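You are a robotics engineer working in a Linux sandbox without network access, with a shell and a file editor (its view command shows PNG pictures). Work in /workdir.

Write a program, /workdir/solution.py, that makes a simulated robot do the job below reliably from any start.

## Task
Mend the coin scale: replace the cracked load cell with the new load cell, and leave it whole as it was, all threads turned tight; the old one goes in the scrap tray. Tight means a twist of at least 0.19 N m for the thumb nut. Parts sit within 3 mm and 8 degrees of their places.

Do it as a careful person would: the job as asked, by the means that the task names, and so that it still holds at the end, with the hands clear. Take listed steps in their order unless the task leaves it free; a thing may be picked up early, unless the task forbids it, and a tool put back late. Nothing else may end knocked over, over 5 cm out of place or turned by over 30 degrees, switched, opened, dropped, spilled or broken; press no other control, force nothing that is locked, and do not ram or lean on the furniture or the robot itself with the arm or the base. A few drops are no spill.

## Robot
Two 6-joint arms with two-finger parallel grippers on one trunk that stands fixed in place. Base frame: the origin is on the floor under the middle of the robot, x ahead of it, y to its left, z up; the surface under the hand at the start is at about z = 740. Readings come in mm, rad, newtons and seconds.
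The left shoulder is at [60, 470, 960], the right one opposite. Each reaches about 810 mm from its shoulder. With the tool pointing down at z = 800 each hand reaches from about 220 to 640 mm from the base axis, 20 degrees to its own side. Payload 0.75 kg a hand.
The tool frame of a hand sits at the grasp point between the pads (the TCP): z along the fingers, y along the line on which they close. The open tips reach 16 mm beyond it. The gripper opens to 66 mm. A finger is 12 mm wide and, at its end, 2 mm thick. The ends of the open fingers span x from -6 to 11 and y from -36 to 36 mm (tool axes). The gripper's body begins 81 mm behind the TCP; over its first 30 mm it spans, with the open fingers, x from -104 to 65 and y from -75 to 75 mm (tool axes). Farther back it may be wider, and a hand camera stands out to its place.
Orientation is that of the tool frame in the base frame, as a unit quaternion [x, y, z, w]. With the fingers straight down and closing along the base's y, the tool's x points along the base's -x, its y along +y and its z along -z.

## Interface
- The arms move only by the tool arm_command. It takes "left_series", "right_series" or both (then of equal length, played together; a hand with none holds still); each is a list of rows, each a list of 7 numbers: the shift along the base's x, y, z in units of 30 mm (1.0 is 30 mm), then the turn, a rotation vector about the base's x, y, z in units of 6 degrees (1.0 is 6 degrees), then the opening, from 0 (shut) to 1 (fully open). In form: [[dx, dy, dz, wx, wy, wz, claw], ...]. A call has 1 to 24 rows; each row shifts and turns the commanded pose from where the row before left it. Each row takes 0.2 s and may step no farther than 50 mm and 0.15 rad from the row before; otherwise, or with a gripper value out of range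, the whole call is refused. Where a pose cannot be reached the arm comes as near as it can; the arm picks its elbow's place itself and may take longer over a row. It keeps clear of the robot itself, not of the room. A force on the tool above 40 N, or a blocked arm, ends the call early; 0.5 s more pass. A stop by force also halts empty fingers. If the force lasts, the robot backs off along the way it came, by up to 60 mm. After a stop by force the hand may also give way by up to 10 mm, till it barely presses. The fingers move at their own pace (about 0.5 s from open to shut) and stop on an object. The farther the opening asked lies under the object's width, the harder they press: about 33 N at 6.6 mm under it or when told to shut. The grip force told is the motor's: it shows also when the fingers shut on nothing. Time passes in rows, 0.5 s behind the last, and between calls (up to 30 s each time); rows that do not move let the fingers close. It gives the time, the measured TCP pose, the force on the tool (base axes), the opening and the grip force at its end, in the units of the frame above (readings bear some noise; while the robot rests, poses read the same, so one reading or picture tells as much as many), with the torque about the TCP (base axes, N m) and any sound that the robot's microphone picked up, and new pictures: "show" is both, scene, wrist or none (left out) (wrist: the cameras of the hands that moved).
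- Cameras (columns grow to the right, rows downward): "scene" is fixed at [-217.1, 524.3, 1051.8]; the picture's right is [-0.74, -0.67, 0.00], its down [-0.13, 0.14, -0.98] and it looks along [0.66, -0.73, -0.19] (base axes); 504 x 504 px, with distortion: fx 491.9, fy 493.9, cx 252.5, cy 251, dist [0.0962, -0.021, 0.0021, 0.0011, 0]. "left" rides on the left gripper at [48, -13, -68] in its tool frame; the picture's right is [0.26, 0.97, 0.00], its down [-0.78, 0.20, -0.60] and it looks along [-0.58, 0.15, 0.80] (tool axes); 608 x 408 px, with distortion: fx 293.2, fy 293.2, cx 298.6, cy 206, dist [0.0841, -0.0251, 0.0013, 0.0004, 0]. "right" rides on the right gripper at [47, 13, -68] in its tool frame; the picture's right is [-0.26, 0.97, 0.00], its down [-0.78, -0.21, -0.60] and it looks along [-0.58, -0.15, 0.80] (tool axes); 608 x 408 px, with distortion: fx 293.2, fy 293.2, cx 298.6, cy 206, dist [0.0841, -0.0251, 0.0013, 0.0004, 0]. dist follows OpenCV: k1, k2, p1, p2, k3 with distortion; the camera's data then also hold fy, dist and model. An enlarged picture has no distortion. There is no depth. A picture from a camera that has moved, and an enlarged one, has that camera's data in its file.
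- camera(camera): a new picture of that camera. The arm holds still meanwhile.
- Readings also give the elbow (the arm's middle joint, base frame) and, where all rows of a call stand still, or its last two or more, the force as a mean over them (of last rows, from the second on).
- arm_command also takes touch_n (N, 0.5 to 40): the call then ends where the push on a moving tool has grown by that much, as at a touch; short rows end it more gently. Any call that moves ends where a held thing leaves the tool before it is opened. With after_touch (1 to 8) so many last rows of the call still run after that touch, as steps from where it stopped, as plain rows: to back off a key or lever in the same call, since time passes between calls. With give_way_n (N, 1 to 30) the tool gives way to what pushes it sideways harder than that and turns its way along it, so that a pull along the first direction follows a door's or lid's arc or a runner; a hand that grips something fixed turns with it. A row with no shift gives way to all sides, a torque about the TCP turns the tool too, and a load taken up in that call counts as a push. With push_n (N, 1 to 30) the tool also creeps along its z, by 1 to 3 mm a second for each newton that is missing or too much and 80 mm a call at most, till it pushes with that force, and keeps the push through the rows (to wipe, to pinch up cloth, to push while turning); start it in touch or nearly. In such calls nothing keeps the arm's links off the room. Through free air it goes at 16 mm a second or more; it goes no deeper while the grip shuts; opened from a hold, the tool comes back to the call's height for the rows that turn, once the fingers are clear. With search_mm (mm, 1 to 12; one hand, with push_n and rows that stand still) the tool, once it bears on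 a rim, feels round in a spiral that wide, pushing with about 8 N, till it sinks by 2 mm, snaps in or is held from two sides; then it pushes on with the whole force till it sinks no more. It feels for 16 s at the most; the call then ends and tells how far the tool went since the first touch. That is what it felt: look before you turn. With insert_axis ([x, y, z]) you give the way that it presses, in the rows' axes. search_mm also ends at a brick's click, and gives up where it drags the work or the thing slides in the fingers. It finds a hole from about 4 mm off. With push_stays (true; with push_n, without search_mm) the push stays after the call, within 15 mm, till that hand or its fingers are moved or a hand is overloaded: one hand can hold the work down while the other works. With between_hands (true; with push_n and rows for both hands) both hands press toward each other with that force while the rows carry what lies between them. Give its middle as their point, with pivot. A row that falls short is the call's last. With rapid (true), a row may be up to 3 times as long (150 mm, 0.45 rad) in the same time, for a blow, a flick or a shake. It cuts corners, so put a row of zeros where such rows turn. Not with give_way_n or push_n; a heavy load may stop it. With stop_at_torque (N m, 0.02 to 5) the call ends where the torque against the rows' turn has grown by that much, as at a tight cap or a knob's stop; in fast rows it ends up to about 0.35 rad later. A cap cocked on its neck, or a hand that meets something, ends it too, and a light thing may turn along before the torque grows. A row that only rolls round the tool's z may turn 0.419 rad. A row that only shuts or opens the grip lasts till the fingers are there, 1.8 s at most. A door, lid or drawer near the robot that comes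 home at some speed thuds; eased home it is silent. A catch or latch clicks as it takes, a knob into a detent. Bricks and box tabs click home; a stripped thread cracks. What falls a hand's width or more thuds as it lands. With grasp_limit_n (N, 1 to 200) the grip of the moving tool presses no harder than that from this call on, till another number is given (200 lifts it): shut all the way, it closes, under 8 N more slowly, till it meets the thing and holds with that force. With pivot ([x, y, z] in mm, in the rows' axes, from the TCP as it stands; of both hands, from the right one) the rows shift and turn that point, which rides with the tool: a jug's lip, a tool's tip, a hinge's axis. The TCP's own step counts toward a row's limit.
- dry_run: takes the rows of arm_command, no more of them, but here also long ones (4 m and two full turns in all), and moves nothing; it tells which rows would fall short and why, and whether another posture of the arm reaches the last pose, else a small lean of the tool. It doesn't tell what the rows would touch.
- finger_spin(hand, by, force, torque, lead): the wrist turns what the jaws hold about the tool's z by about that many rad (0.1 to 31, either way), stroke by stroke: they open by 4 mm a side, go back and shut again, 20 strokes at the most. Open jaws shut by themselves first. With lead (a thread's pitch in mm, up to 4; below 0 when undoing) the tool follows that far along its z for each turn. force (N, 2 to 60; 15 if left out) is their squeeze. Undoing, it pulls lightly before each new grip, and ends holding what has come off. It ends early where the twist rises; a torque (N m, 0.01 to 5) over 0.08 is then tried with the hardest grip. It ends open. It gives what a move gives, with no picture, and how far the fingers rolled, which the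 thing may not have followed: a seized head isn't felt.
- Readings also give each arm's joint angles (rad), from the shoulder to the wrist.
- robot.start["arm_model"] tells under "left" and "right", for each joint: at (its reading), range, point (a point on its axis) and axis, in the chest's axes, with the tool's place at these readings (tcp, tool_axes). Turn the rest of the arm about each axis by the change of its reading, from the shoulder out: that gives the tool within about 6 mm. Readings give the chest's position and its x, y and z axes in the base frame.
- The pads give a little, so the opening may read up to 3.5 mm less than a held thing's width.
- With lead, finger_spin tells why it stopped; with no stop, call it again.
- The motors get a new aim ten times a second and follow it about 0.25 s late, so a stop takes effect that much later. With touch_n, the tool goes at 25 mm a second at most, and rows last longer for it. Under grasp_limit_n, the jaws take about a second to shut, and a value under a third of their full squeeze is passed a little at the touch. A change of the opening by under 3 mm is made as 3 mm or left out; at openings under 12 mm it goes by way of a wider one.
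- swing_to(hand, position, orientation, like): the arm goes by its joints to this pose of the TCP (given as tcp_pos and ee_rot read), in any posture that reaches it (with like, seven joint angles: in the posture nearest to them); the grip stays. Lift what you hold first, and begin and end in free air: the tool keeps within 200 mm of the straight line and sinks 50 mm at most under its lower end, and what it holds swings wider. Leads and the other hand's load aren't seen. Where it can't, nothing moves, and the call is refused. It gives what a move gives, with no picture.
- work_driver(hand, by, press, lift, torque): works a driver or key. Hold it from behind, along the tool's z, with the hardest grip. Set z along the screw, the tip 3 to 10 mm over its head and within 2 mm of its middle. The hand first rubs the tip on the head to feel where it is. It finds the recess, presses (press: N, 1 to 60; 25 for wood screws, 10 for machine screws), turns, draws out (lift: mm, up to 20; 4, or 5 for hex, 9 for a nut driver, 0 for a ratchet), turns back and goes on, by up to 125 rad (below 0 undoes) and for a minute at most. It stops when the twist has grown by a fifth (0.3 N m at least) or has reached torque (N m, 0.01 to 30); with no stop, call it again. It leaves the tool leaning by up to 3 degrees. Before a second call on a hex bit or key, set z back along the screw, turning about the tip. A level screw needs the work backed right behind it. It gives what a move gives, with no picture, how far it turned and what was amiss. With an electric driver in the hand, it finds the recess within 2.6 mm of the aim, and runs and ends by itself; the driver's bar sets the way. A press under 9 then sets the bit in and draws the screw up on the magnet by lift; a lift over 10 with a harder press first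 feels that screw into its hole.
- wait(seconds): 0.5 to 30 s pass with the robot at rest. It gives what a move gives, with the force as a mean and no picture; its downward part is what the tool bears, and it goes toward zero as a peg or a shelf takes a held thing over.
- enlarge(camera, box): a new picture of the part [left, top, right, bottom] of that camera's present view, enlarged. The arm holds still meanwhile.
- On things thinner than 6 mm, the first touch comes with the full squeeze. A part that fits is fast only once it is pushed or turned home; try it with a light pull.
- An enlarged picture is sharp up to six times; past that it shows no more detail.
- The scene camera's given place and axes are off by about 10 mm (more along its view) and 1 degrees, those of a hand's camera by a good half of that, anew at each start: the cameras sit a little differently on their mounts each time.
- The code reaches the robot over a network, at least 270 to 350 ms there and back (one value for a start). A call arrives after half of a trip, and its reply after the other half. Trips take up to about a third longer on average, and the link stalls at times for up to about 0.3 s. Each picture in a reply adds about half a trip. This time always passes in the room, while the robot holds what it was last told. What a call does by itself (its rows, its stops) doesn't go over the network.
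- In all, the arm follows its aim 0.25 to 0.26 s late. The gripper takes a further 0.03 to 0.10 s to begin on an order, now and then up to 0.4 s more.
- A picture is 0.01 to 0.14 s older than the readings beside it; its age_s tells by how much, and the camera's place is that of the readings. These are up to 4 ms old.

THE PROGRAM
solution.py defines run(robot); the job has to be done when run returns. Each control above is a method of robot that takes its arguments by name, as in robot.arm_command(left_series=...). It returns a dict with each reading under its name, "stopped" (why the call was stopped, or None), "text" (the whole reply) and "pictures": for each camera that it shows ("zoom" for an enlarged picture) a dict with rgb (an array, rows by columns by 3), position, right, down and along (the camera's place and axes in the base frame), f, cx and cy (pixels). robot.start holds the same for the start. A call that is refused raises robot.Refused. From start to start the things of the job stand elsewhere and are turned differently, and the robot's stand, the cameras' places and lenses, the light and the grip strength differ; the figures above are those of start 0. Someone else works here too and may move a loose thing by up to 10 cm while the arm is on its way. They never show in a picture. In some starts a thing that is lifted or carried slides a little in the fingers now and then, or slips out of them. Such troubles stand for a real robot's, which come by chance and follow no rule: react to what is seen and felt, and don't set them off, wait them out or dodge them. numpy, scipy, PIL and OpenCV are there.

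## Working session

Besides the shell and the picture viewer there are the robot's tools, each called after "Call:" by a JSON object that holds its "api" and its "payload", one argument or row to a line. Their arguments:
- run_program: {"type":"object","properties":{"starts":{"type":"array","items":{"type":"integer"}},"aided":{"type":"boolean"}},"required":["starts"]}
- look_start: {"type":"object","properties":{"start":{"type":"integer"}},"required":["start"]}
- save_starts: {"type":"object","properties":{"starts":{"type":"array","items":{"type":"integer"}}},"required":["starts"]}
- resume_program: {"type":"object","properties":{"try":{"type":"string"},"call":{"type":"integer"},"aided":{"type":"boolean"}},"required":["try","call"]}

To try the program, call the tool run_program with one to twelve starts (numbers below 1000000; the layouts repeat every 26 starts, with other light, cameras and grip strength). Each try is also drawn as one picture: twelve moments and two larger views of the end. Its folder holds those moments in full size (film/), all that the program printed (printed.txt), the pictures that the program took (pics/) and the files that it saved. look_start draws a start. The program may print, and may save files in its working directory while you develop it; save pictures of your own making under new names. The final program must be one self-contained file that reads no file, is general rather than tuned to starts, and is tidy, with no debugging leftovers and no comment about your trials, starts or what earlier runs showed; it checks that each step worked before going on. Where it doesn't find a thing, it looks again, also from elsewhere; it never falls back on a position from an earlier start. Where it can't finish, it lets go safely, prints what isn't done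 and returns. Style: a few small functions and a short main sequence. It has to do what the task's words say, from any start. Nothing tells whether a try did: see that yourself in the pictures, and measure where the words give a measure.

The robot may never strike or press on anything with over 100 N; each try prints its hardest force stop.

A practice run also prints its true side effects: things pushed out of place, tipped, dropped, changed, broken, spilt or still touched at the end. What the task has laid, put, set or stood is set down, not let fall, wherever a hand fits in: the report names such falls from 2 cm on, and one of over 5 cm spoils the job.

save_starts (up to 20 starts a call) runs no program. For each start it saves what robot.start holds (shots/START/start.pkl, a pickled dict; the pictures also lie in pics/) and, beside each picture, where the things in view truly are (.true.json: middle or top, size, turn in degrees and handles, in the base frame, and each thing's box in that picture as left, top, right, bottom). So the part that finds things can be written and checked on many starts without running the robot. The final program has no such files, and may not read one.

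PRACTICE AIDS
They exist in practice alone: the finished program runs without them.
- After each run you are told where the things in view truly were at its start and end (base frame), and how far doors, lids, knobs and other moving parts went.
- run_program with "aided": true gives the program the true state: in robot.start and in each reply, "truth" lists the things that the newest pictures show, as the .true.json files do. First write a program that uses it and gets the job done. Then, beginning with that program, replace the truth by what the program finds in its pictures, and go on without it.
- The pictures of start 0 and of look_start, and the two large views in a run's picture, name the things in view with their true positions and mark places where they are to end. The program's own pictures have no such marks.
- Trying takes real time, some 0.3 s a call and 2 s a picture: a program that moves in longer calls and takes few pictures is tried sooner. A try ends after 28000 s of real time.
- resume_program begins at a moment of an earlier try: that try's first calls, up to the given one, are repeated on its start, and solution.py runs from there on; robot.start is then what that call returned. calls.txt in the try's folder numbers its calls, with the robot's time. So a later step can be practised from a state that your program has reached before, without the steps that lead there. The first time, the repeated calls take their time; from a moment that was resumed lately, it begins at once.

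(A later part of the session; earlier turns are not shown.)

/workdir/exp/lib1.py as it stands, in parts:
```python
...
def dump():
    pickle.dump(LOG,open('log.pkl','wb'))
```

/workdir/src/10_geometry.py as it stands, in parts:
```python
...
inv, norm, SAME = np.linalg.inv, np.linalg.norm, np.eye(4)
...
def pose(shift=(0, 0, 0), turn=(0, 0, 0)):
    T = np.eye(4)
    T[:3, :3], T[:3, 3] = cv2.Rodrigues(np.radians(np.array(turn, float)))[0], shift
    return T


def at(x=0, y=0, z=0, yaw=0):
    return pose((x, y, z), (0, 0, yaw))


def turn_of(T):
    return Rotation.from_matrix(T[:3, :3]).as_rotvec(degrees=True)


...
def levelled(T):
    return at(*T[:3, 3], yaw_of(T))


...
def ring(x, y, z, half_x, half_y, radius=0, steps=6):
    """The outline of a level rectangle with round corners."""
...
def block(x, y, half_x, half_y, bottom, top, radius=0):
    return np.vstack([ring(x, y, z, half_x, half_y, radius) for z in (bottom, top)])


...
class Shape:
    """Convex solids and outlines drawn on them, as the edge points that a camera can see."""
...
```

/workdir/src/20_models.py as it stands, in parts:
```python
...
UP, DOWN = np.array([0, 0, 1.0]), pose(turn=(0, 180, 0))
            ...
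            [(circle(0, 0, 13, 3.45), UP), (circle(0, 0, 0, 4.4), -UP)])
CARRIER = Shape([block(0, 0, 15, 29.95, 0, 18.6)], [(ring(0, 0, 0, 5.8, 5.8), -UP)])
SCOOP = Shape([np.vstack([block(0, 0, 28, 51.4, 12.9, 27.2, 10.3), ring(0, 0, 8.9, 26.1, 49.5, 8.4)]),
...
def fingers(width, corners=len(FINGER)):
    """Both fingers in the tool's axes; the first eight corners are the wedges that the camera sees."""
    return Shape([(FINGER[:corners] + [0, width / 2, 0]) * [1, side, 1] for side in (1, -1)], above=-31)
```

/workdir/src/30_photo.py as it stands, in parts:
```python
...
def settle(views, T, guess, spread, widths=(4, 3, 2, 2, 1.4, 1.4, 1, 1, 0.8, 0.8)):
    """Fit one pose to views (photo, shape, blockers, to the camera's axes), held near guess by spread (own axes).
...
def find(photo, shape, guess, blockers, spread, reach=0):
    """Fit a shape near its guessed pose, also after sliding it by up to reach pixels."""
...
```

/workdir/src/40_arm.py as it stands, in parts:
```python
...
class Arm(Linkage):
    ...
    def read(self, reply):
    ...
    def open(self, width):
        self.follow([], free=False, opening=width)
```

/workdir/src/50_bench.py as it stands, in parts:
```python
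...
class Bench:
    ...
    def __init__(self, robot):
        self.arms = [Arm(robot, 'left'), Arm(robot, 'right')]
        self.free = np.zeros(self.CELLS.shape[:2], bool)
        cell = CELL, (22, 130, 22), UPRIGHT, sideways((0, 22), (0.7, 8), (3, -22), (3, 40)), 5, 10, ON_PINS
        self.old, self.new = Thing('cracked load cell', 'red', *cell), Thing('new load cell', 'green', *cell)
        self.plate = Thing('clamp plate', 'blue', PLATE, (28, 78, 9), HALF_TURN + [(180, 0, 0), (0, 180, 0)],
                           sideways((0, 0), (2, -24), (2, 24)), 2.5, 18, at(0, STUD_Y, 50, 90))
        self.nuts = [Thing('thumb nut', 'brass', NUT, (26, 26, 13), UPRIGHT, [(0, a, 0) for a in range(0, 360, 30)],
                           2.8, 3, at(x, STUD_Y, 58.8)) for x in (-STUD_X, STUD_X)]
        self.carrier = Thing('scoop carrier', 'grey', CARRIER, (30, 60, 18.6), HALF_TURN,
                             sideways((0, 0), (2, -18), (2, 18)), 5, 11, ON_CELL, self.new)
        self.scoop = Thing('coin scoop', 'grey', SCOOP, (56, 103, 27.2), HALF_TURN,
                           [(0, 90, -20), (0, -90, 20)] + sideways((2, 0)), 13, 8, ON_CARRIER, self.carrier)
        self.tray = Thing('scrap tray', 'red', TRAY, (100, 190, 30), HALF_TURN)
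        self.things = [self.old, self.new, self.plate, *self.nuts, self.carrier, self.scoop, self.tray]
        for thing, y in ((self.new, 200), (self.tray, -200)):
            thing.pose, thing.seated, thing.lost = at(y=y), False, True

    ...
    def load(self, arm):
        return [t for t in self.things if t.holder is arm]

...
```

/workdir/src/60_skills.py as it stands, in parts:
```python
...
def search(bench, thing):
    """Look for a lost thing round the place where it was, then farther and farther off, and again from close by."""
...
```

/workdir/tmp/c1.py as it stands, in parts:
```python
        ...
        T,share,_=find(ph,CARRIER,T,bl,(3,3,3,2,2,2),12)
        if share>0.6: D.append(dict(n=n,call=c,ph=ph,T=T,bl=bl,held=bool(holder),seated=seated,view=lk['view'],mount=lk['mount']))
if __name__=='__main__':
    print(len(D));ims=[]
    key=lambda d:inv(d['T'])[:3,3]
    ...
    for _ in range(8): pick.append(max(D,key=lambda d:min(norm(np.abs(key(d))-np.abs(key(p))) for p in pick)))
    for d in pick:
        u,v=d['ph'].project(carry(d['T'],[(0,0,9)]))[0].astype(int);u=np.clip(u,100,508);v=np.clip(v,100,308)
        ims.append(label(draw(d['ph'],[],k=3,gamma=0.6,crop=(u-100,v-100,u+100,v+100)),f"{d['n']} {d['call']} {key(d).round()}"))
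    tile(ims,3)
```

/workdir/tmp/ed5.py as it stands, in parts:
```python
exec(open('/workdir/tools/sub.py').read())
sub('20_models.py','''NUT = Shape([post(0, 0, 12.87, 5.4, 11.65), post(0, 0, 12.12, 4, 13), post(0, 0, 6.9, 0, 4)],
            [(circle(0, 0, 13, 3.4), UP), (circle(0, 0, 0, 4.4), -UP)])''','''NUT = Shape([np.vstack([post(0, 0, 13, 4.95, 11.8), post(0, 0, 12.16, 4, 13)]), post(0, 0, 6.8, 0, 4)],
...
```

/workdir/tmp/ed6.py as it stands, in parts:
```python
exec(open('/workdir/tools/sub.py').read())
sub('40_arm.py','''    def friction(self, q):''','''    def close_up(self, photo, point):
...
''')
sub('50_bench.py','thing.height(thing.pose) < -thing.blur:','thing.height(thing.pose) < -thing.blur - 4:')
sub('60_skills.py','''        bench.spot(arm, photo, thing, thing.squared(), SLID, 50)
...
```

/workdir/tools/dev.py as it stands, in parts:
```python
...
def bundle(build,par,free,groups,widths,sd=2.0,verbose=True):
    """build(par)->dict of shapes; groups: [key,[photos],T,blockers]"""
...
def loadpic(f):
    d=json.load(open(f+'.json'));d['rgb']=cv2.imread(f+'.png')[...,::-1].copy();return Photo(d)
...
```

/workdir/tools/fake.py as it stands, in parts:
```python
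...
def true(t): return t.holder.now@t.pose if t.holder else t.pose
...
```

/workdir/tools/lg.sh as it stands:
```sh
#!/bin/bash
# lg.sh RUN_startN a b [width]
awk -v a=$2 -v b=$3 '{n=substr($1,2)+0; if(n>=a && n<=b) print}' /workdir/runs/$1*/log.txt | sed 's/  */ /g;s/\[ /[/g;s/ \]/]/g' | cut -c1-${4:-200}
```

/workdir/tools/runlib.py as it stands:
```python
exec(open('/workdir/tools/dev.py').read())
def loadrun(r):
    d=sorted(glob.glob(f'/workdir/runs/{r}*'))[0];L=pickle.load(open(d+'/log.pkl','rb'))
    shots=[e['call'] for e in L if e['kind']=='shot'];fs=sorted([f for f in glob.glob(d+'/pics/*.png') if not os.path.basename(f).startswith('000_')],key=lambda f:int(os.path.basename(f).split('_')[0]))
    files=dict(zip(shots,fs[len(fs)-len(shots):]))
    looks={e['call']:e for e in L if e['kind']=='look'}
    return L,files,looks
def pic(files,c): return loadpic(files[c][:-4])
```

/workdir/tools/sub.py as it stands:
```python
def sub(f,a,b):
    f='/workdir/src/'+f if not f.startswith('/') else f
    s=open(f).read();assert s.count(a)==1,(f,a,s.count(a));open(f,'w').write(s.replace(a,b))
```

View /workdir/tmp/a.png

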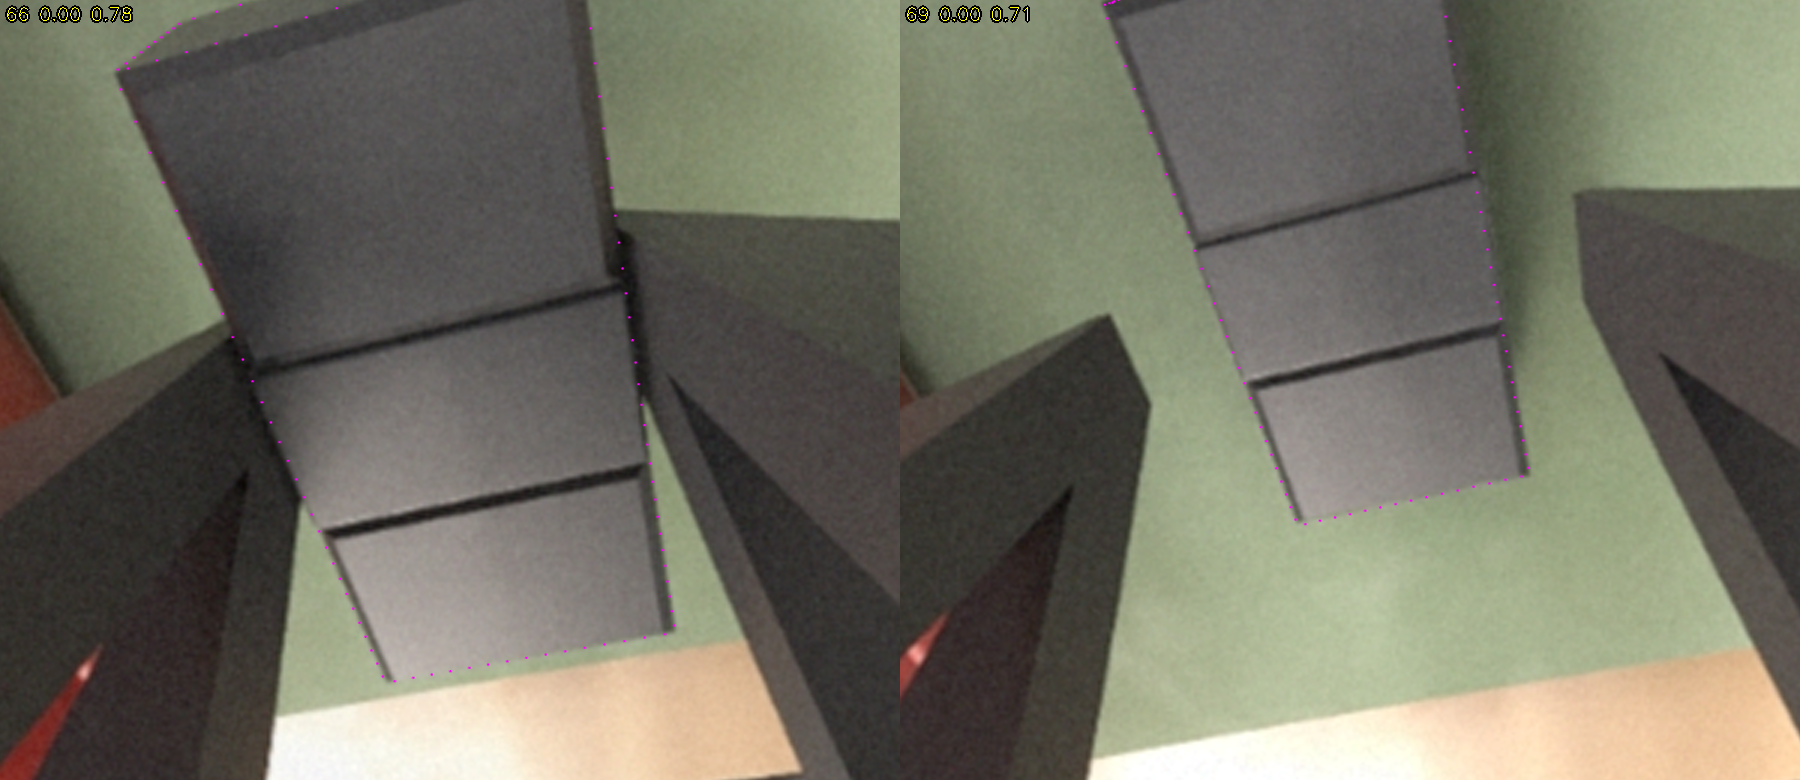

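```bash
cd /workdir; export OMP_NUM_THREADS=1; free -g | head -2; python3 - <<'EOF'
s=open('/workdir/tmp/c1.py').read()
s=s.replace("ph=ph,T=T","f=files[c][:-4],T=T").replace("    print(len(D));ims=[]","    print(len(D));ims=[];pickle.dump([dict(d,bl=None,w=d['w']) for d in D],open('tmp/carrier.pkl','wb'))").replace("bl=bl,held","bl=bl,w=round(lk['width']),held").replace("    for d in pick:\n","    for d in pick:\n        d['ph']=loadpic(d['f'])\n")
open('/workdir/tmp/c1.py','w').write(s)
EOF
python3 tmp/c1.py
```

```text
               total        used        free      shared  buff/cache   available
Mem:               3           0           3           0           0           3
173
```

View /workdir/tmp/a.png

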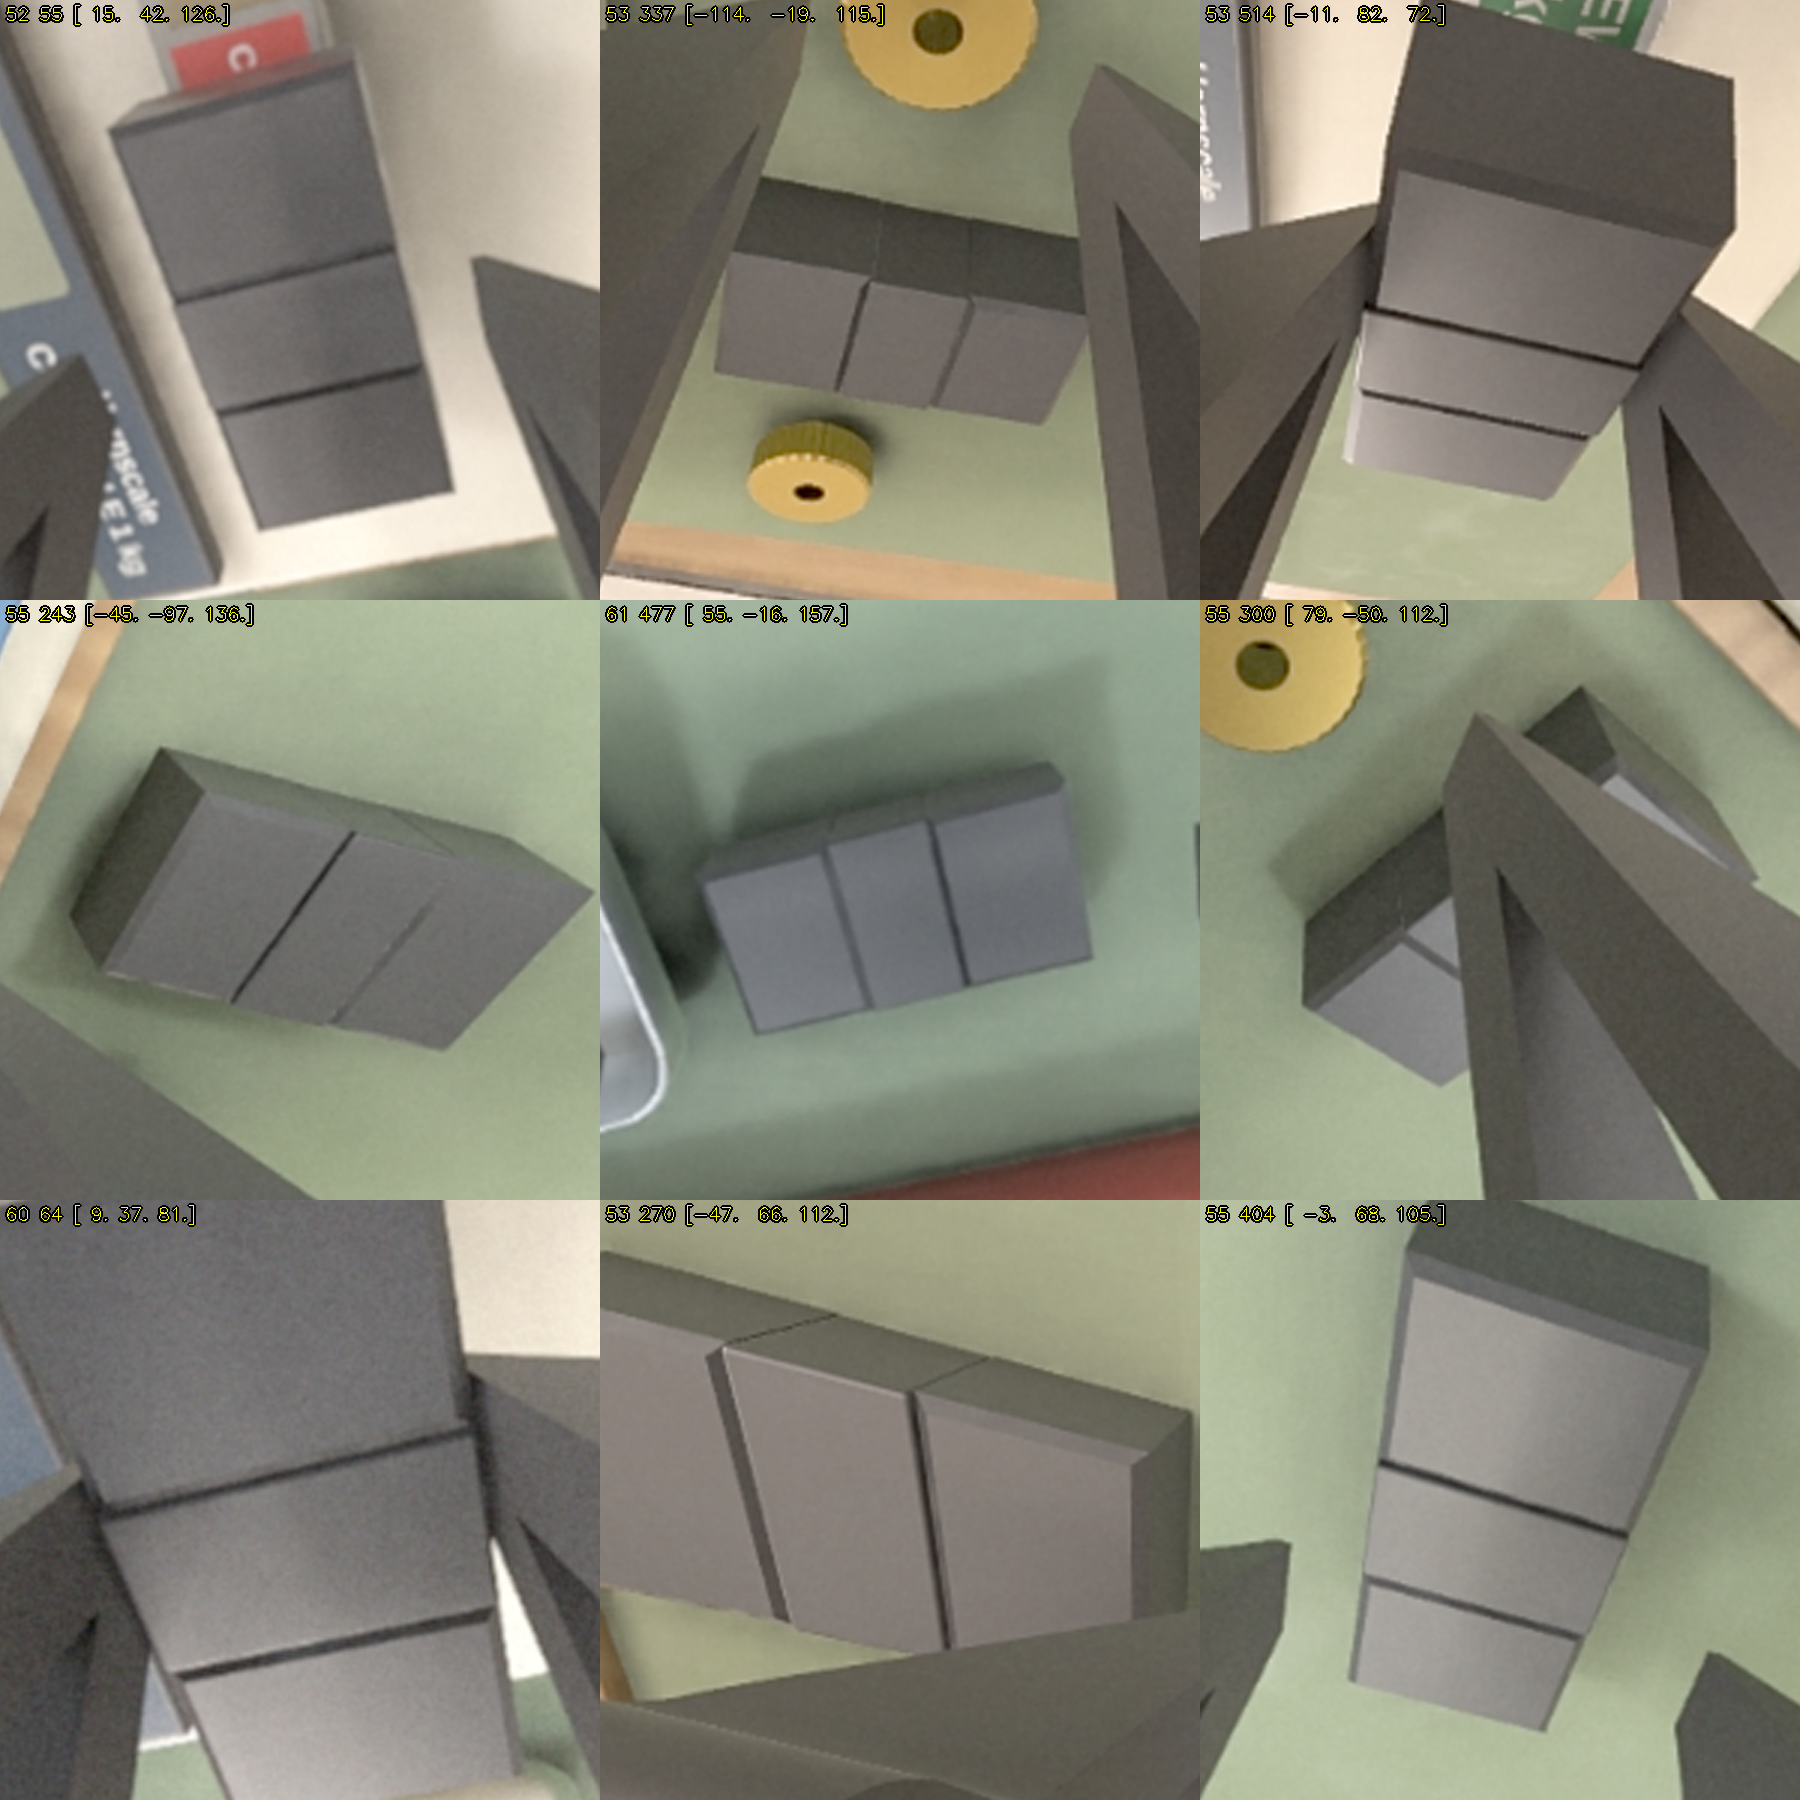

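```bash
cd /workdir; export OMP_NUM_THREADS=1; cat > tmp/c2.py <<'EOF'
exec(open('/workdir/tools/runlib.py').read())
D=pickle.load(open('tmp/carrier.pkl','rb'))
def build(p,sp=2.0):
    return {'c':Shape([np.vstack([block(0,0,p['x'],30,0,p['z1']),ring(0,0,p['z2'],p['x']-p['cx'],30-p['cy'])])],[(np.array([(-14,s*p['g'],p['z2']),(14,s*p['g'],p['z2'])]),UP) for s in (-1,1)][:p.get('n',2)],spacing=sp)}
def bl(d): return [(fingers(d['w']),d['mount'],1.0)]
par=dict(x=15,z1=17.9,z2=19,cx=1.1,cy=1.1,g=7.5)
G=[]
for d in D[::4]:
    ph=loadpic(d['f']);T=settle([(ph,build(par)['c'],bl(d),SAME)],d['T'],d['T'],(3,3,3,3,3,3))[0];G.append(['c',[ph],T,bl(d)])
par=bundle(lambda p:build(p,1.0),par,list(par),G,(1.5,1.2,1,1,.8,.8),sd=0.5);del G
for name,M in (('old',CARRIER),('new',build(par)['c']),('nogroove',build(dict(par,n=0))['c'])):
    rows=[]
    for d in D:
        if d['held']: continue
        ph=loadpic(d['f']);fits=[]
        W=levelled(inv(d['view'])@d['T']@at(z=9))@at(z=-9)
        for t in (-2.5,0,2.5):
            T0=d['view']@W@at(z=9)@pose(turn=(t,0,0))@at(z=-9)
            T,share,_=find(ph,M,T0,bl(d),(3,3,3,2,2,2),12);P=inv(d['view'])@T;e=inv(T)[:3,3];sg=np.sign(e[1])
            fits.append([sg*turn_of(inv(levelled(P))@P)[0],(P@at(z=9))[2,3]-9-50*d['seated'],share])
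        rows.append(fits)
    r=np.array(rows);print(name,len(r),'tilt mean %.2f sd %.2f'%(r[:,1,0].mean(),r[:,1,0].std()),'p90 %.2f'%np.percentile(abs(r[:,:,0]),90),'start-dependence %.2f'%np.ptp(r[:,:,0],axis=1).mean(),'z %.2f sd %.2f'%(r[:,1,1].mean(),r[:,1,1].std()),'share',np.percentile(r[:,1,2],[0,10,50]))
EOF
time python3 tmp/c2.py
```

```text
1.5 rms 0.849 maxstep 0.97
1.2 rms 0.619 maxstep 0.38
1 rms 0.577 maxstep 0.29
1 rms 0.546 maxstep 0.24
0.8 rms 0.499 maxstep 0.29
0.8 rms 0.469 maxstep 0.3
{'x': (15.52, 0.02), 'z1': (17.46, 0.1), 'z2': (21.18, 0.08), 'cx': (1.2, 0.02), 'cy': (1.05, 0.03), 'g': (7.86, 0.01)}
old 79 tilt mean 0.19 sd 1.73 p90 3.97 start-dependence 1.99 z 3.06 sd 13.60 share [0.65 0.69 0.77]
new 79 tilt mean -0.35 sd 1.19 p90 2.12 start-dependence 0.53 z 1.83 sd 13.28 share [0.59 0.72 0.77]
nogroove 79 tilt mean -0.29 sd 1.30 p90 3.04 start-dependence 1.17 z 1.87 sd 13.32 share [0.53 0.69 0.75]
real	0m45.423s
user	0m44.957s
sys	0m0.384s
```

```bash
cd /workdir; export OMP_NUM_THREADS=1; python3 - <<'EOF'
import json,glob
seen=set()
for f in glob.glob('/workdir/shots/[0-3]/pics/*.true.json'):
    for t in json.load(open(f))['things']:
        if t['name'] not in seen and any(k in t['name'] for k in('carrier','scoop','plate','nut','cell')): seen.add(t['name']);print({k:v for k,v in t.items() if k!='box'})
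EOF
cat > tmp/c3.py <<'EOF'
exec(open('/workdir/tools/runlib.py').read())
D=pickle.load(open('tmp/carrier.pkl','rb'))
def build(z1,z2,c,g,x=15):
    return Shape([np.vstack([block(0,0,x,30,0,z1),ring(0,0,z2,x-c,30-c)])],[(np.array([(-14,s*g,z2),(14,s*g,z2)]),UP) for s in (-1,1)])
def bl(d): return [(fingers(d['w']),d['mount'],1.0)]
MS={'old':CARRIER,'a':build(17.6,19.6,1.1,7.7),'b':build(18,20,1.1,7.7),'c':build(17,20,1.1,7.7),'d':build(18.5,20,1.1,7.7),'e':build(17,20,1.1,7.8,15.3),'f':build(17.5,21,1.15,7.85,15.4)}
R={k:[] for k in MS}
for d in D:
    if d['held']: continue
    ph=loadpic(d['f']);W=levelled(inv(d['view'])@d['T']@at(z=9))@at(z=-9);z=50*(W[2,3]>25)
    for name,M in MS.items():
        fits=[]
        for t in (-2.5,0,2.5):
            T0=d['view']@W@at(z=9)@pose(turn=(t,0,0))@at(z=-9)
            T,share,_=find(ph,M,T0,bl(d),(3,3,3,2,2,2),12);P=inv(d['view'])@T;e=inv(T)[:3,3];sg=np.sign(e[1])
            fits.append([sg*turn_of(inv(levelled(P))@P)[0],(P@at(z=9))[2,3]-9-z,share,z,sg*(P[1,3]+25)])
        R[name].append(fits)
for name,r in R.items():
    r=np.array(r);s=r[:,1,3]>0;print(name,len(r),'tilt mean %.2f sd %.2f'%(r[:,1,0].mean(),r[:,1,0].std()),'p90 %.2f'%np.percentile(abs(r[:,:,0]),90),'dep %.2f'%np.ptp(r[:,:,0],axis=1).mean(),'seated',s.sum(),'z %.2f sd %.2f y %.2f sd %.2f tilt %.2f sd %.2f'%(r[s,1,1].mean(),r[s,1,1].std(),r[s,1,4].mean(),r[s,1,4].std(),r[s,1,0].mean(),r[s,1,0].std()),'share',np.percentile(r[:,1,2],[0,10,50]))
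EOF
time python3 tmp/c3.py
```

```text
{'name': 'new load cell', 'centre': [441.0, 256.0, 765.0], 'size': [130.0, 22.0, 33.0], 'yaw': -151.0, 'tilt': 0, 'foot_top_z': [749.0, 782.0]}
{'name': 'clamp plate', 'centre': [458.0, 102.0, 803.0], 'size': [28.0, 78.0, 9.0], 'yaw': -90.0, 'tilt': 0, 'foot_top_z': [799.0, 808.0]}
{'name': 'scoop carrier', 'centre': [458.0, 5.0, 809.0], 'size': [60.0, 30.0, 20.0], 'yaw': -90.0, 'tilt': 0, 'foot_top_z': [799.0, 819.0]}
{'name': 'coin scoop', 'centre': [458.0, 5.0, 825.0], 'size': [104.0, 57.0, 27.0], 'yaw': -90.0, 'tilt': 0, 'foot_top_z': [812.0, 839.0]}
{'name': 'thumb nut', 'centre': [430.0, 102.0, 814.0], 'size': [26.0, 26.0, 13.0], 'yaw': -90.0, 'tilt': 0, 'foot_top_z': [808.0, 821.0]}
{'name': 'cracked load cell', 'centre': [458.0, 57.0, 793.0], 'size': [130.0, 22.0, 33.0], 'yaw': -90.0, 'tilt': 0, 'foot_top_z': [777.0, 810.0]}
old 79 tilt mean 0.19 sd 1.73 p90 3.97 dep 1.99 seated 22 z -0.09 sd 0.62 y -0.01 sd 0.48 tilt -0.05 sd 1.17 share [0.65 0.69 0.77]
a 79 tilt mean 0.08 sd 1.33 p90 2.64 dep 0.64 seated 22 z 0.55 sd 0.36 y 0.16 sd 0.45 tilt 0.38 sd 0.64 share [0.59 0.7  0.75]
b 79 tilt mean 0.01 sd 1.31 p90 2.22 dep 0.50 seated 22 z 0.08 sd 0.33 y 0.07 sd 0.41 tilt 0.27 sd 0.62 share [0.59 0.7  0.75]
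c 79 tilt mean 0.07 sd 1.37 p90 2.29 dep 0.60 seated 22 z 0.40 sd 0.20 y 0.28 sd 0.28 tilt 0.53 sd 0.26 share [0.62 0.68 0.76]
d 79 tilt mean 0.06 sd 1.21 p90 2.02 dep 0.47 seated 22 z -0.02 sd 0.19 y 0.08 sd 0.22 tilt 0.41 sd 0.17 share [0.62 0.7  0.75]
e 79 tilt mean -0.18 sd 1.16 p90 2.15 dep 0.67 seated 22 z -0.21 sd 0.18 y -0.07 sd 0.26 tilt 0.33 sd 0.45 share [0.58 0.72 0.77]
f 79 tilt mean -0.40 sd 1.07 p90 1.97 dep 0.43 seated 22 z -1.41 sd 0.28 y -0.35 sd 0.39 tilt -0.02 sd 0.52 share [0.59 0.72 0.78]
real	0m41.908s
user	0m41.769s
sys	0m0.132s
```

```bash
cd /workdir; export OMP_NUM_THREADS=1; cat > tmp/ed7.py <<'EOF'
exec(open('/workdir/tools/sub.py').read())
sub('20_models.py','''CARRIER = Shape([block(0, 0, 15, 29.95, 0, 18.6)], [(ring(0, 0, 0, 5.8, 5.8), -UP)])''','''CARRIER = Shape([np.vstack([block(0, 0, 15, 30, 0, 18.5), ring(0, 0, 20, 13.9, 28.9)])],
                [(ring(0, 0, 20, 14.8, 7.7), UP), (ring(0, 0, 0, 5.8, 5.8), -UP)])''')
sub('50_bench.py','(30, 60, 18.6)','(30, 60, 20)')
EOF
python3 tmp/ed7.py; sed -i "s/^MS=.*/MS={'src':CARRIER}/" tmp/c3.py; python3 tmp/c3.py; for t in "new load" "clamp" "scoop carrier" "coin"; do echo -n "$t: "; for s in 52 53 54 55 56 57 58 59 60 61 62 63; do echo -n "$(grep -c "OVER $t" runs/025_start$s/log.txt) "; done; echo; done; for s in 53 58 62; do grep "OVER new" runs/025_start$s/log.txt | sed 's/  */ /g' | cut -c1-110| head -12; echo; done
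```

```text
src 79 tilt mean 0.08 sd 1.20 p90 2.05 dep 0.49 seated 22 z 0.02 sd 0.18 y 0.11 sd 0.21 tilt 0.51 sd 0.15 share [0.51 0.69 0.74]
new load: 3 15 11 3 15 3 3 3 15 3 3 3 
clamp: 4 7 3 3 3 3 3 4 3 3 3 3 
scoop carrier: 7 3 0 3 0 3 4 0 0 15 8 0 
coin: 3 3 0 3 0 3 3 0 0 7 0 0 
[224 459s] OVER new load cell depth 10 [ 0.7 -0.25 12.17 -0.45 -0.78 0.01]
[226 461s] OVER new load cell depth 10 [ 1.41 -0.73 7.92 -0.52 -0.87 0.03]
[228 464s] OVER new load cell depth 10 [ 0.95 -0.51 5.88 1.42 -0.97 0.17]
[230 466s] OVER new load cell depth 10 [ 0.66 -0.52 5.48 1.5 -0.99 0.13]
[237 472s] OVER new load cell depth 10 [ 0.05 0.43 13.32 -0.18 0.07 0. ]
[239 475s] OVER new load cell depth 10 [ 1.15 -0.28 7.74 -0.41 -0.13 -0.04]
[241 478s] OVER new load cell depth 10 [ 0.92 -0.18 6.57 -0.23 -0.38 0.15]
[243 480s] OVER new load cell depth 10 [ 0.75 -0.14 6.35 -0.09 -0.33 0.09]
[251 488s] OVER new load cell depth 10 [ 0.5 0.21 12.28 -0.24 -0.61 0.12]
[253 491s] OVER new load cell depth 10 [ 1.84 -0.68 7.61 -0.37 -0.82 0.16]
[255 493s] OVER new load cell depth 10 [ 1.55 -0.65 7.34 -0.26 -0.72 0.15]
[257 495s] OVER new load cell depth 10 [ 1.35 -0.68 7.04 -0.22 -0.81 0.15]

[421 942s] OVER new load cell depth 10 [-0.35 0.15 15.42 0.15 -0.06 0.06]
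[423 946s] OVER new load cell depth 10 [-0.17 -0.7 3.2 -0.36 0.29 0.33]
[425 948s] OVER new load cell depth 10 [-0.15 -0.92 -0.49 -0.31 0.17 0.31]

[354 780s] OVER new load cell depth 10 [-0.12 -0.3 13.62 0.01 0.47 0.3 ]
[356 783s] OVER new load cell depth 10 [ 0.27 -0.62 5.21 -0.2 0.4 0.16]
[358 785s] OVER new load cell depth 10 [ 0.21 -0.63 -0.17 -0.27 0.37 0.14]
```

```bash
cd /workdir; for s in 53 54 56 60; do grep -E "ROUTE new" runs/025_start$s/log.txt | tail -1 | cut -c1-130;  grep "OVER new" runs/025_start$s/log.txt | sed 's/  */ /g;s/OVER new load cell depth 10//' | cut -c1-110; echo; done; for s in 52 61 62; do grep -E "ROUTE scoop" runs/025_start$s/log.txt | tail -1 | cut -c1-130; grep "OVER scoop" runs/025_start$s/log.txt | sed 's/  */ /g;s/OVER scoop carrier depth 11//' | cut -c1-110; echo; done; tools/lg.sh 025_start53 224 231 170 | grep -v scale
```

```text
[193 413s] ROUTE new load cell left tilts 2 0 up [-0. -0.  1.] [0. 0. 1.] grip at [-0.  22.  21.9] x [-0.  1. -0.] from [-164.54  
[224 459s]  [ 0.7 -0.25 12.17 -0.45 -0.78 0.01]
[226 461s]  [ 1.41 -0.73 7.92 -0.52 -0.87 0.03]
[228 464s]  [ 0.95 -0.51 5.88 1.42 -0.97 0.17]
[230 466s]  [ 0.66 -0.52 5.48 1.5 -0.99 0.13]
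[237 472s]  [ 0.05 0.43 13.32 -0.18 0.07 0. ]
[239 475s]  [ 1.15 -0.28 7.74 -0.41 -0.13 -0.04]
[241 478s]  [ 0.92 -0.18 6.57 -0.23 -0.38 0.15]
[243 480s]  [ 0.75 -0.14 6.35 -0.09 -0.33 0.09]
[251 488s]  [ 0.5 0.21 12.28 -0.24 -0.61 0.12]
[253 491s]  [ 1.84 -0.68 7.61 -0.37 -0.82 0.16]
[255 493s]  [ 1.55 -0.65 7.34 -0.26 -0.72 0.15]
[257 495s]  [ 1.35 -0.68 7.04 -0.22 -0.81 0.15]
[262 500s]  [-0.48 0.13 13.27 0.06 -0.19 0.03]
[264 503s]  [ 0.5 -0.2 6.16 0.03 -0.26 0.06]
[266 505s]  [ 0.74 -0.31 -0.4 -0.07 -0.43 0.08]

[348 812s] ROUTE new load cell right tilts 15 16 up [-0. -0.  1.] [0. 0. 1.] grip at [ 0.   18.69 21.77] x [-0.    0.96  0.28] fro
[371 850s]  [ 0.62 0.16 12.6 0.31 -0.24 0.1 ]
[373 853s]  [ 1.65 1.23 7.4 0.68 -0.44 -0.03]
[375 855s]  [ 1.8 1.03 6.89 1.11 -0.47 0.17]
[377 857s]  [ 1.72 1. 6.59 1.57 -0.4 0.18]
[390 871s]  [ 0.11 0.36 12.65 0.83 -0.48 -0.1 ]
[392 874s]  [ 1.4 1.35 7.32 1.05 -0.8 -0.35]
[394 876s]  [ 1.65 1.11 6.81 1.5 -0.69 -0.11]
[396 879s]  [ 1.6 1.11 6.82 1.58 -0.79 -0.13]
[409 891s]  [-0.47 0.11 15.63 0.39 0.07 0.08]
[411 894s]  [-0.04 -0.6 5.56 0.09 -0.06 0.08]
[413 896s]  [ 0.87 -0.32 -0.41 0.26 -0.44 0.13]

[292 688s] ROUTE new load cell right tilts 15 16 up [ 0.1 -0.   1. ] [0. 0. 1.] grip at [ 0.   18.69 21.77] x [-0.    0.96  0.28] 
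[309 718s]  [-0.13 -0.25 12.78 -0.04 0.13 -0.07]
[311 721s]  [ 0.85 0.42 6.95 0.09 -0.11 -0.16]
[313 723s]  [ 0.91 0.57 6.4 0.43 -0.15 0.19]
[315 726s]  [ 0.48 0.73 6.05 0.41 -0. 0.12]
[324 734s]  [-0.5 -0.05 14.25 0.23 0.56 0.02]
[326 738s]  [0.12 0.51 5.98 0.26 0.73 0.13]
[328 740s]  [ 0.06 0.34 5.46 0.77 0.52 -0.02]
[330 742s]  [ 0.01 0.3 5.08 1.11 0.77 -0. ]
[337 749s]  [ 0.07 -0.08 12.63 0.27 0.12 -0.2 ]
[339 752s]  [ 1.21 0.59 7.3 0.33 0.07 -0.37]
[341 755s]  [ 0.48 0.81 6.19 0.56 0.1 -0.14]
[343 757s]  [ 0.28 0.75 6.01 0.82 0.53 -0.23]
[353 767s]  [-0.8 -0.57 12.44 -0.1 -0.11 -0.08]
[355 770s]  [-1.04 -0.72 5.55 -0.05 -1.18 -0.22]
[357 772s]  [-0.68 -0.36 -0.24 -0.1 -1.3 -0.3 ]

[377 891s] ROUTE new load cell right tilts 15 16 up [ 0. -0.  1.] [0. 0. 1.] grip at [ 0.   18.69 21.77] x [-0.    0.96  0.28] fro
[393 922s]  [ 0.39 0.54 12.72 0.04 0.16 -0.1 ]
[395 926s]  [ 0.63 0.61 6.78 -0.01 0.18 0.1 ]
[397 929s]  [0.71 0.5 6.32 0.43 0.2 0.1 ]
[399 931s]  [ 0.64 0.29 6.1 0.5 0.06 -0.06]
[407 940s]  [ 0.13 -0.01 15.88 0. 0.47 0.09]
[409 943s]  [ 1.56 0.96 7.72 0.22 -0.01 0.24]
[411 946s]  [1.34 0.83 6.97 0.28 0.21 0.29]
[413 948s]  [1.21 0.6 6.7 0.39 0.22 0.3 ]
[423 959s]  [ 0.12 -0.42 13.65 -0.23 0.37 0.1 ]
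[425 962s]  [ 0.53 0.19 7.55 -0.16 0.18 0.33]
[427 965s]  [0.77 0.35 6.39 0. 0.14 0.4 ]
[429 968s]  [ 1.05 0.67 6.57 0.58 -0.73 0.31]
[439 978s]  [-0.09 0.1 14.39 0.02 -0.12 -0. ]
[441 982s]  [-0.19 -0.15 6.63 0.02 -1.06 0.14]
[443 984s]  [ 0.39 -0.57 -0.19 0.18 -1.19 0.19]

[504 1090s] ROUTE scoop carrier right tilts 8 7 up [-0.  0.  1.] [0. 0. 1.] grip at [ 0.   -1.67 22.  ] x [-0.    0.99  0.14] from
[518 1117s]  [-0.19 0.58 15.37 -0.42 -0.81 0.25]
[520 1121s]  [ 0.67 1.31 9.06 -0.15 -0.68 0.34]
[522 1124s]  [ 0.53 1.13 8.88 -0.53 -0.75 0.31]
[524 1126s]  [ 0.51 1.13 8.88 -0.57 -0.85 0.29]
[533 1136s]  [-0.23 0.46 14.52 0.19 0.39 0. ]
[535 1139s]  [-0.97 -0.46 3.87 -0.33 0.66 0.31]
[537 1142s]  [-0.16 -0.37 -0.49 -0.63 0.31 0.29]

[481 1029s] ROUTE scoop carrier right tilts 7 7 up [-0. -0.  1.] [0. 0. 1.] grip at [ 0.   -1.67 22.  ] x [-0.    0.99  0.14] from
[494 1054s]  [-0.08 -0.36 15.59 0.5 0.18 0.39]
[496 1057s]  [ 0.23 -0.02 8.36 -0.15 -0.25 0.11]
[498 1059s]  [ 0.43 0.95 8.68 -1.84 -1.2 0.55]
[500 1062s]  [ 0.33 0.91 8.59 -1.8 -1.23 0.61]
[505 1067s]  [ 0.3 -0.37 15.02 0.02 0.79 0.02]
[507 1070s]  [ 0.49 -0.85 7.53 -2.69 1.35 -0.33]
[509 1072s]  [ 0.29 -0.16 7.34 -2.58 1.12 -0.17]
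[511 1075s]  [ 0.31 -0.2 7.31 -2.59 0.99 -0.04]
[520 1084s]  [-0.3 0.36 13.76 -0.13 0.05 -0.1 ]
[522 1087s]  [ 0.45 0.73 8.61 -0.14 -0.23 -0.17]
[524 1090s]  [ 0.46 0.72 8.61 -0.02 -0.33 -0.02]
[526 1092s]  [ 0.3 0.57 8.47 -0.13 -0.42 0.06]
[535 1102s]  [ 0.43 0.37 15.76 0.21 -0.67 -0.02]
[537 1105s]  [-0.13 -0.27 4.74 -0.1 -0.6 -0.02]
[539 1108s]  [ 0.22 0.04 -0. -0.06 -0.69 -0.02]

[752 1551s] ROUTE scoop carrier right tilts 0 0 up [-0.  0.  1.] [0. 0. 1.] grip at [-0.   0.  21.9] x [-0.  1. -0.] from [  63.43
[766 1574s]  [-0.17 -0.43 13.62 -0.3 0.02 0.07]
[768 1578s]  [ 0.4 0.68 8.91 -0.18 -0.16 0.1 ]
[770 1580s]  [ 0.29 0.61 8.74 -0.67 -0.4 0.06]
[772 1583s]  [ 0.22 0.5 8.73 -0.73 -0.43 0.06]
[777 1587s]  [ 0.07 0.39 14.19 -0.03 0.03 0.07]
[779 1590s]  [ 1.09 1.39 9.61 0.26 -0.32 0.16]
[781 1595s]  [-0.59 -0.37 4.04 -0.31 0.14 -0.02]
[783 1598s]  [-0.51 -0.28 0.26 -0.13 -0.18 -0.05]

[224 459s] spot new load cell held True share 0.70 n 417 moved [-0.04 0.22 0.19 0.26 -0.17 -0.32] at [0.7 26.75 40.17 -0.45 -0.78 0.01]
[224 459s] OVER new load cell depth 10 [0.7 -0.25 12.17 -0.45 -0.78 0.01]
[225 461s] move left 4 to [0.33 47.74 55.3] err [0.73 -0.45 2.75 -0.22 -0.43 -0.03] bend 0.76 F [0.1 -0.3 1.8] M [0.08 0.05 0.] w 21.8 
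[226 461s] spot new load cell held True share 0.72 n 416 moved [0. 0.17 -0.06 0.48 0.07 -0.36] at [1.41 26.27 35.92 -0.52 -0.87 0.03]
[226 461s] OVER new load cell depth 10 [1.41 -0.73 7.92 -0.52 -0.87 0.03]
[227 464s] move left 4 to [0.91 47.37 47.13] err [-0.45 -0.18 9.5 -0. -0. -0.03] bend 0.76 F [-1.3 -0.6 12.2] M [0.38 0.27 0.01] w 21.8 
[228 464s] spot new load cell held True share 0.73 n 416 moved [-0.33 0.11 0.12 0.4 1.97 -0.5] at [0.95 26.49 33.88 1.42 -0.98 0.17]
[228 464s] OVER new load cell depth 10 [0.95 -0.51 5.88 1.42 -0.97 0.17]
[229 466s] move left 4 to [0.41 47.16 47.94] err [-0.23 -0.09 8.55 0.02 0.03 -0.01] bend 0.76 F [-2.6 2.2 11.9] M [0.3 0.25 0.05] w 21.8 
[230 466s] spot new load cell held True share 0.73 n 416 moved [-0.03 0.13 0.05 0.36 0.07 -0.47] at [0.66 26.48 33.48 1.5 -0.99 0.13]
[230 466s] OVER new load cell depth 10 [0.66 -0.52 5.48 1.5 -0.99 0.13]
[231 468s] move left 4 to [0.15 47.13 72.98] err [0.04 -0.14 -0.56 -0.02 -0.05 -0.04] bend 0.75 F [2.4 -2. -3.7] M [0.02 -0.04 0.] w 21.8 
```

```bash
cd /workdir; cat > tmp/o1.py <<'EOF'
import re,glob,numpy as np
np.set_printoptions(suppress=True,precision=2,linewidth=200)
for name in ('new load cell','clamp plate','scoop carrier','coin scoop'):
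    rows=[]
    for f in sorted(glob.glob('/workdir/runs/02[0-5]_*/log.txt')):
        arm=None
        for l in open(f):
            m=re.search(r'ROUTE %s (\w+) .* x \[(.*?)\]'%name,l)
            if m: arm=m[1];gx=np.array(m[2].split(),float)
            m=re.search(r'OVER %s depth (\d+) \[(.*)\]'%name,l)
            if m and arm: rows.append([arm=='left',gx[1]>0,*map(float,m[2].split())]);depth=int(m[1])
    r=np.array(rows);print('==',name,depth)
    for a in (0,1):
      for g in (0,1):
        s=r[(r[:,0]==a)&(r[:,1]==g)&(r[:,4]<1.5)]
        if len(s): print(' ','left' if a else 'right','cam+' if g else 'cam-',len(s),'seated mean',s[:,2:].mean(0),'min',s[:,2:4].min(0),'max',s[:,2:4].max(0))
    # readings followed by no progress
    b=[(r[i,4],r[i,2],r[i,3]) for i in range(len(r)-1) if 1.5<r[i,4]<depth+1.5 and 1.5<r[i+1,4]<depth+1.5 and r[i,4]-r[i+1,4]<2.5]
    ok=[(r[i,4],r[i,2],r[i,3]) for i in range(len(r)-1) if 1.5<r[i,4]<depth+1.5 and r[i+1,4]<1.5]
    print('  blocked',np.array(sorted(b)).T if b else '');print('  went on',np.array(sorted(ok)).T)
EOF
python3 tmp/o1.py
```

```text
== new load cell 10
  right cam+ 6 seated mean [ 0.2  -0.41 -0.36  0.03 -0.34  0.07] min [-0.68 -0.92] max [0.87 0.36]
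  left cam- 1 seated mean [-0.08  0.33  0.07  0.    0.31  0.18] min [-0.08  0.33] max [-0.08  0.33]
  left cam+ 12 seated mean [ 0.11 -0.27 -0.14  0.02  0.04 -0.19] min [-0.85 -1.15] max [1.73 0.45]
  blocked [[ 3.67  5.46  5.88  5.98  6.19  6.32  6.39  6.4   6.57  6.78  6.81  6.89  6.93  6.95  6.97  7.    7.14  7.26  7.3   7.32  7.34  7.34  7.35  7.4   7.47  7.55  7.61  7.7   7.72  7.74  7.92  8.84]
 [ 1.37  0.06  0.95  0.12  0.48  0.71  0.77  0.91  0.92  0.63  1.65  1.8   0.25  0.85  1.34  0.24  1.63  0.12  1.21  1.4   1.54  1.55  0.26  1.65  1.19  0.53  1.84  1.03  1.56  1.15  1.41  0.36]
 [-0.83  0.34 -0.51  0.51  0.81  0.5   0.35  0.57 -0.18  0.61  1.11  1.03 -0.41  0.42  0.83 -0.58  1.25 -0.33  0.59  1.35  1.28 -0.65 -0.48  1.23 -0.51  0.19 -0.68 -0.51  0.96 -0.28 -0.73  1.53]]
  went on [[ 3.2   3.86  3.92  4.53  4.53  4.59  5.21  5.27  5.55  5.56  5.72  5.75  5.99  6.16  6.28  6.47  6.63  6.91  7.59]
 [-0.17  1.68 -0.38 -0.48 -0.23  0.31  0.27  0.14 -1.04 -0.04  0.54 -0.6   0.63  0.5  -0.32 -0.51 -0.19 -0.85  1.2 ]
 [-0.7  -1.04  0.26 -0.04 -0.03 -0.51 -0.62 -0.16 -0.72 -0.6  -0.42  0.1   0.32 -0.2  -1.43  0.15 -0.15  0.85 -1.58]]
== clamp plate 18
  right cam+ 2 seated mean [-0.59  0.27  0.29  0.43  0.84 -0.44] min [-0.72  0.18] max [-0.47  0.35]
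  left cam- 5 seated mean [ 0.39  0.16  0.35  0.24  1.49 -0.13] min [-0.48  0.05] max [0.96 0.43]
  left cam+ 14 seated mean [ 0.21  0.11  0.02 -0.04 -0.02 -0.04] min [-0.88 -0.67] max [1.26 0.76]
  blocked [[ 2.79]
 [ 0.75]
 [-0.29]]
  went on [[10.56 11.13 11.56 11.59 12.12 12.22 12.43 12.57 12.57 12.66 12.75 12.94 13.21 13.33 13.74 13.9  14.32 15.3  15.46 16.14]
 [ 0.54 -1.27  0.21 -0.54 -0.86 -0.96 -0.95  0.17  0.91 -0.17 -0.14 -0.18 -0.53 -0.71  0.8   0.38  0.25  1.11  0.05 -0.87]
 [ 0.44  0.64 -0.15  0.73 -0.1   0.94  0.94 -0.18  1.26  0.57  0.15 -0.03  0.18  0.24 -0.19  0.24 -0.7  -0.47  1.   -0.12]]
== scoop carrier 11
  right cam+ 10 seated mean [-0.01  0.11  0.48 -0.44 -0.04  0.03] min [-0.51 -0.37] max [0.3  0.51]
  left cam- 3 seated mean [ 0.33 -0.19  0.65  0.55  0.4   1.24] min [ 0.28 -0.6 ] max [0.38 0.48]
  left cam+ 2 seated mean [ 0.45 -0.01  0.74 -0.12 -0.19 -0.1 ] min [ 0.33 -0.12] max [0.58 0.09]
  blocked [[ 1.62  1.72  1.76  1.76  1.8   1.85  1.85  1.86  1.86  1.91  1.93  1.94  1.94  1.96  1.97  1.99  2.04  2.04  2.05  2.05  2.06  2.06  2.08  2.08  2.1   2.11  2.15  2.17  2.17  2.22  2.24  2.28
   2.39  2.4   2.93  3.21  3.22  3.42  3.47  3.72  3.89  3.92  4.22  4.9   7.34  7.53  8.24  8.36  8.61  8.61  8.67  8.68  8.74  8.88  8.91  9.06 11.02 11.99]
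 [ 0.37  0.3  -0.12  0.41 -0.32 -0.56  0.3  -0.61  0.03 -0.26 -0.34 -0.38  0.19 -0.01 -0.29 -0.35  0.02  0.33 -0.31 -0.3   0.25  0.42 -0.27  0.18 -0.36 -0.31  0.35 -0.33  0.24 -0.22 -0.03 -0.1
  -0.3  -0.21 -0.37  0.08 -0.54 -0.39  0.15 -0.08 -0.29 -0.48 -0.39 -0.07  0.29  0.49  0.22  0.23  0.45  0.46  0.27  0.43  0.29  0.53  0.4   0.67  1.14 -1.5 ]
 [ 0.52  0.24  0.15  0.51 -0.07 -0.15  0.51 -0.12  0.18 -0.03 -0.05 -0.05  0.33  0.39  0.   -0.01  0.35  0.41  0.03 -0.    0.08 -0.58  0.09  0.14  0.01  0.08  0.6   0.1   0.25  0.14 -0.26 -0.17
   0.17  0.14 -0.08  0.41 -0.18 -0.03 -0.18 -0.04 -0.05 -0.25 -0.04  0.21 -0.16 -0.85  0.49 -0.02  0.73  0.72  0.5   0.95  0.61  1.13  0.68  1.31  1.32 -0.97]]
  went on [[ 3.86  3.87  4.04  4.74  6.33  6.38  6.52  6.64  8.1   8.41  8.51  9.45]
 [-0.36 -0.97 -0.59 -0.13 -0.42  0.26 -0.02  0.36  0.27 -0.02  0.3   0.93]
 [ 0.57 -0.46 -0.37 -0.27 -0.26 -0.05  0.89  0.47  0.43  0.36  0.5  -0.99]]
== coin scoop 8
  right cam- 10 seated mean [ 0.13 -0.02  1.01  0.08  0.58  0.2 ] min [-1.11 -1.09] max [1.19 0.69]
  left cam+ 1 seated mean [0.55 0.08 0.8  0.06 0.46 0.48] min [0.55 0.08] max [0.55 0.08]
  blocked [[ 4.41  5.87]
 [ 0.5   0.93]
 [-0.12  1.05]]
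  went on [[ 2.04  2.28  3.02  3.88  4.37  4.43  5.08  5.46]
 [-1.18 -0.56  0.15 -1.09  0.17  1.23  0.22  0.55]
 [-1.02  0.93  0.33 -0.23 -0.21  0.75  0.13 -0.04]]
```

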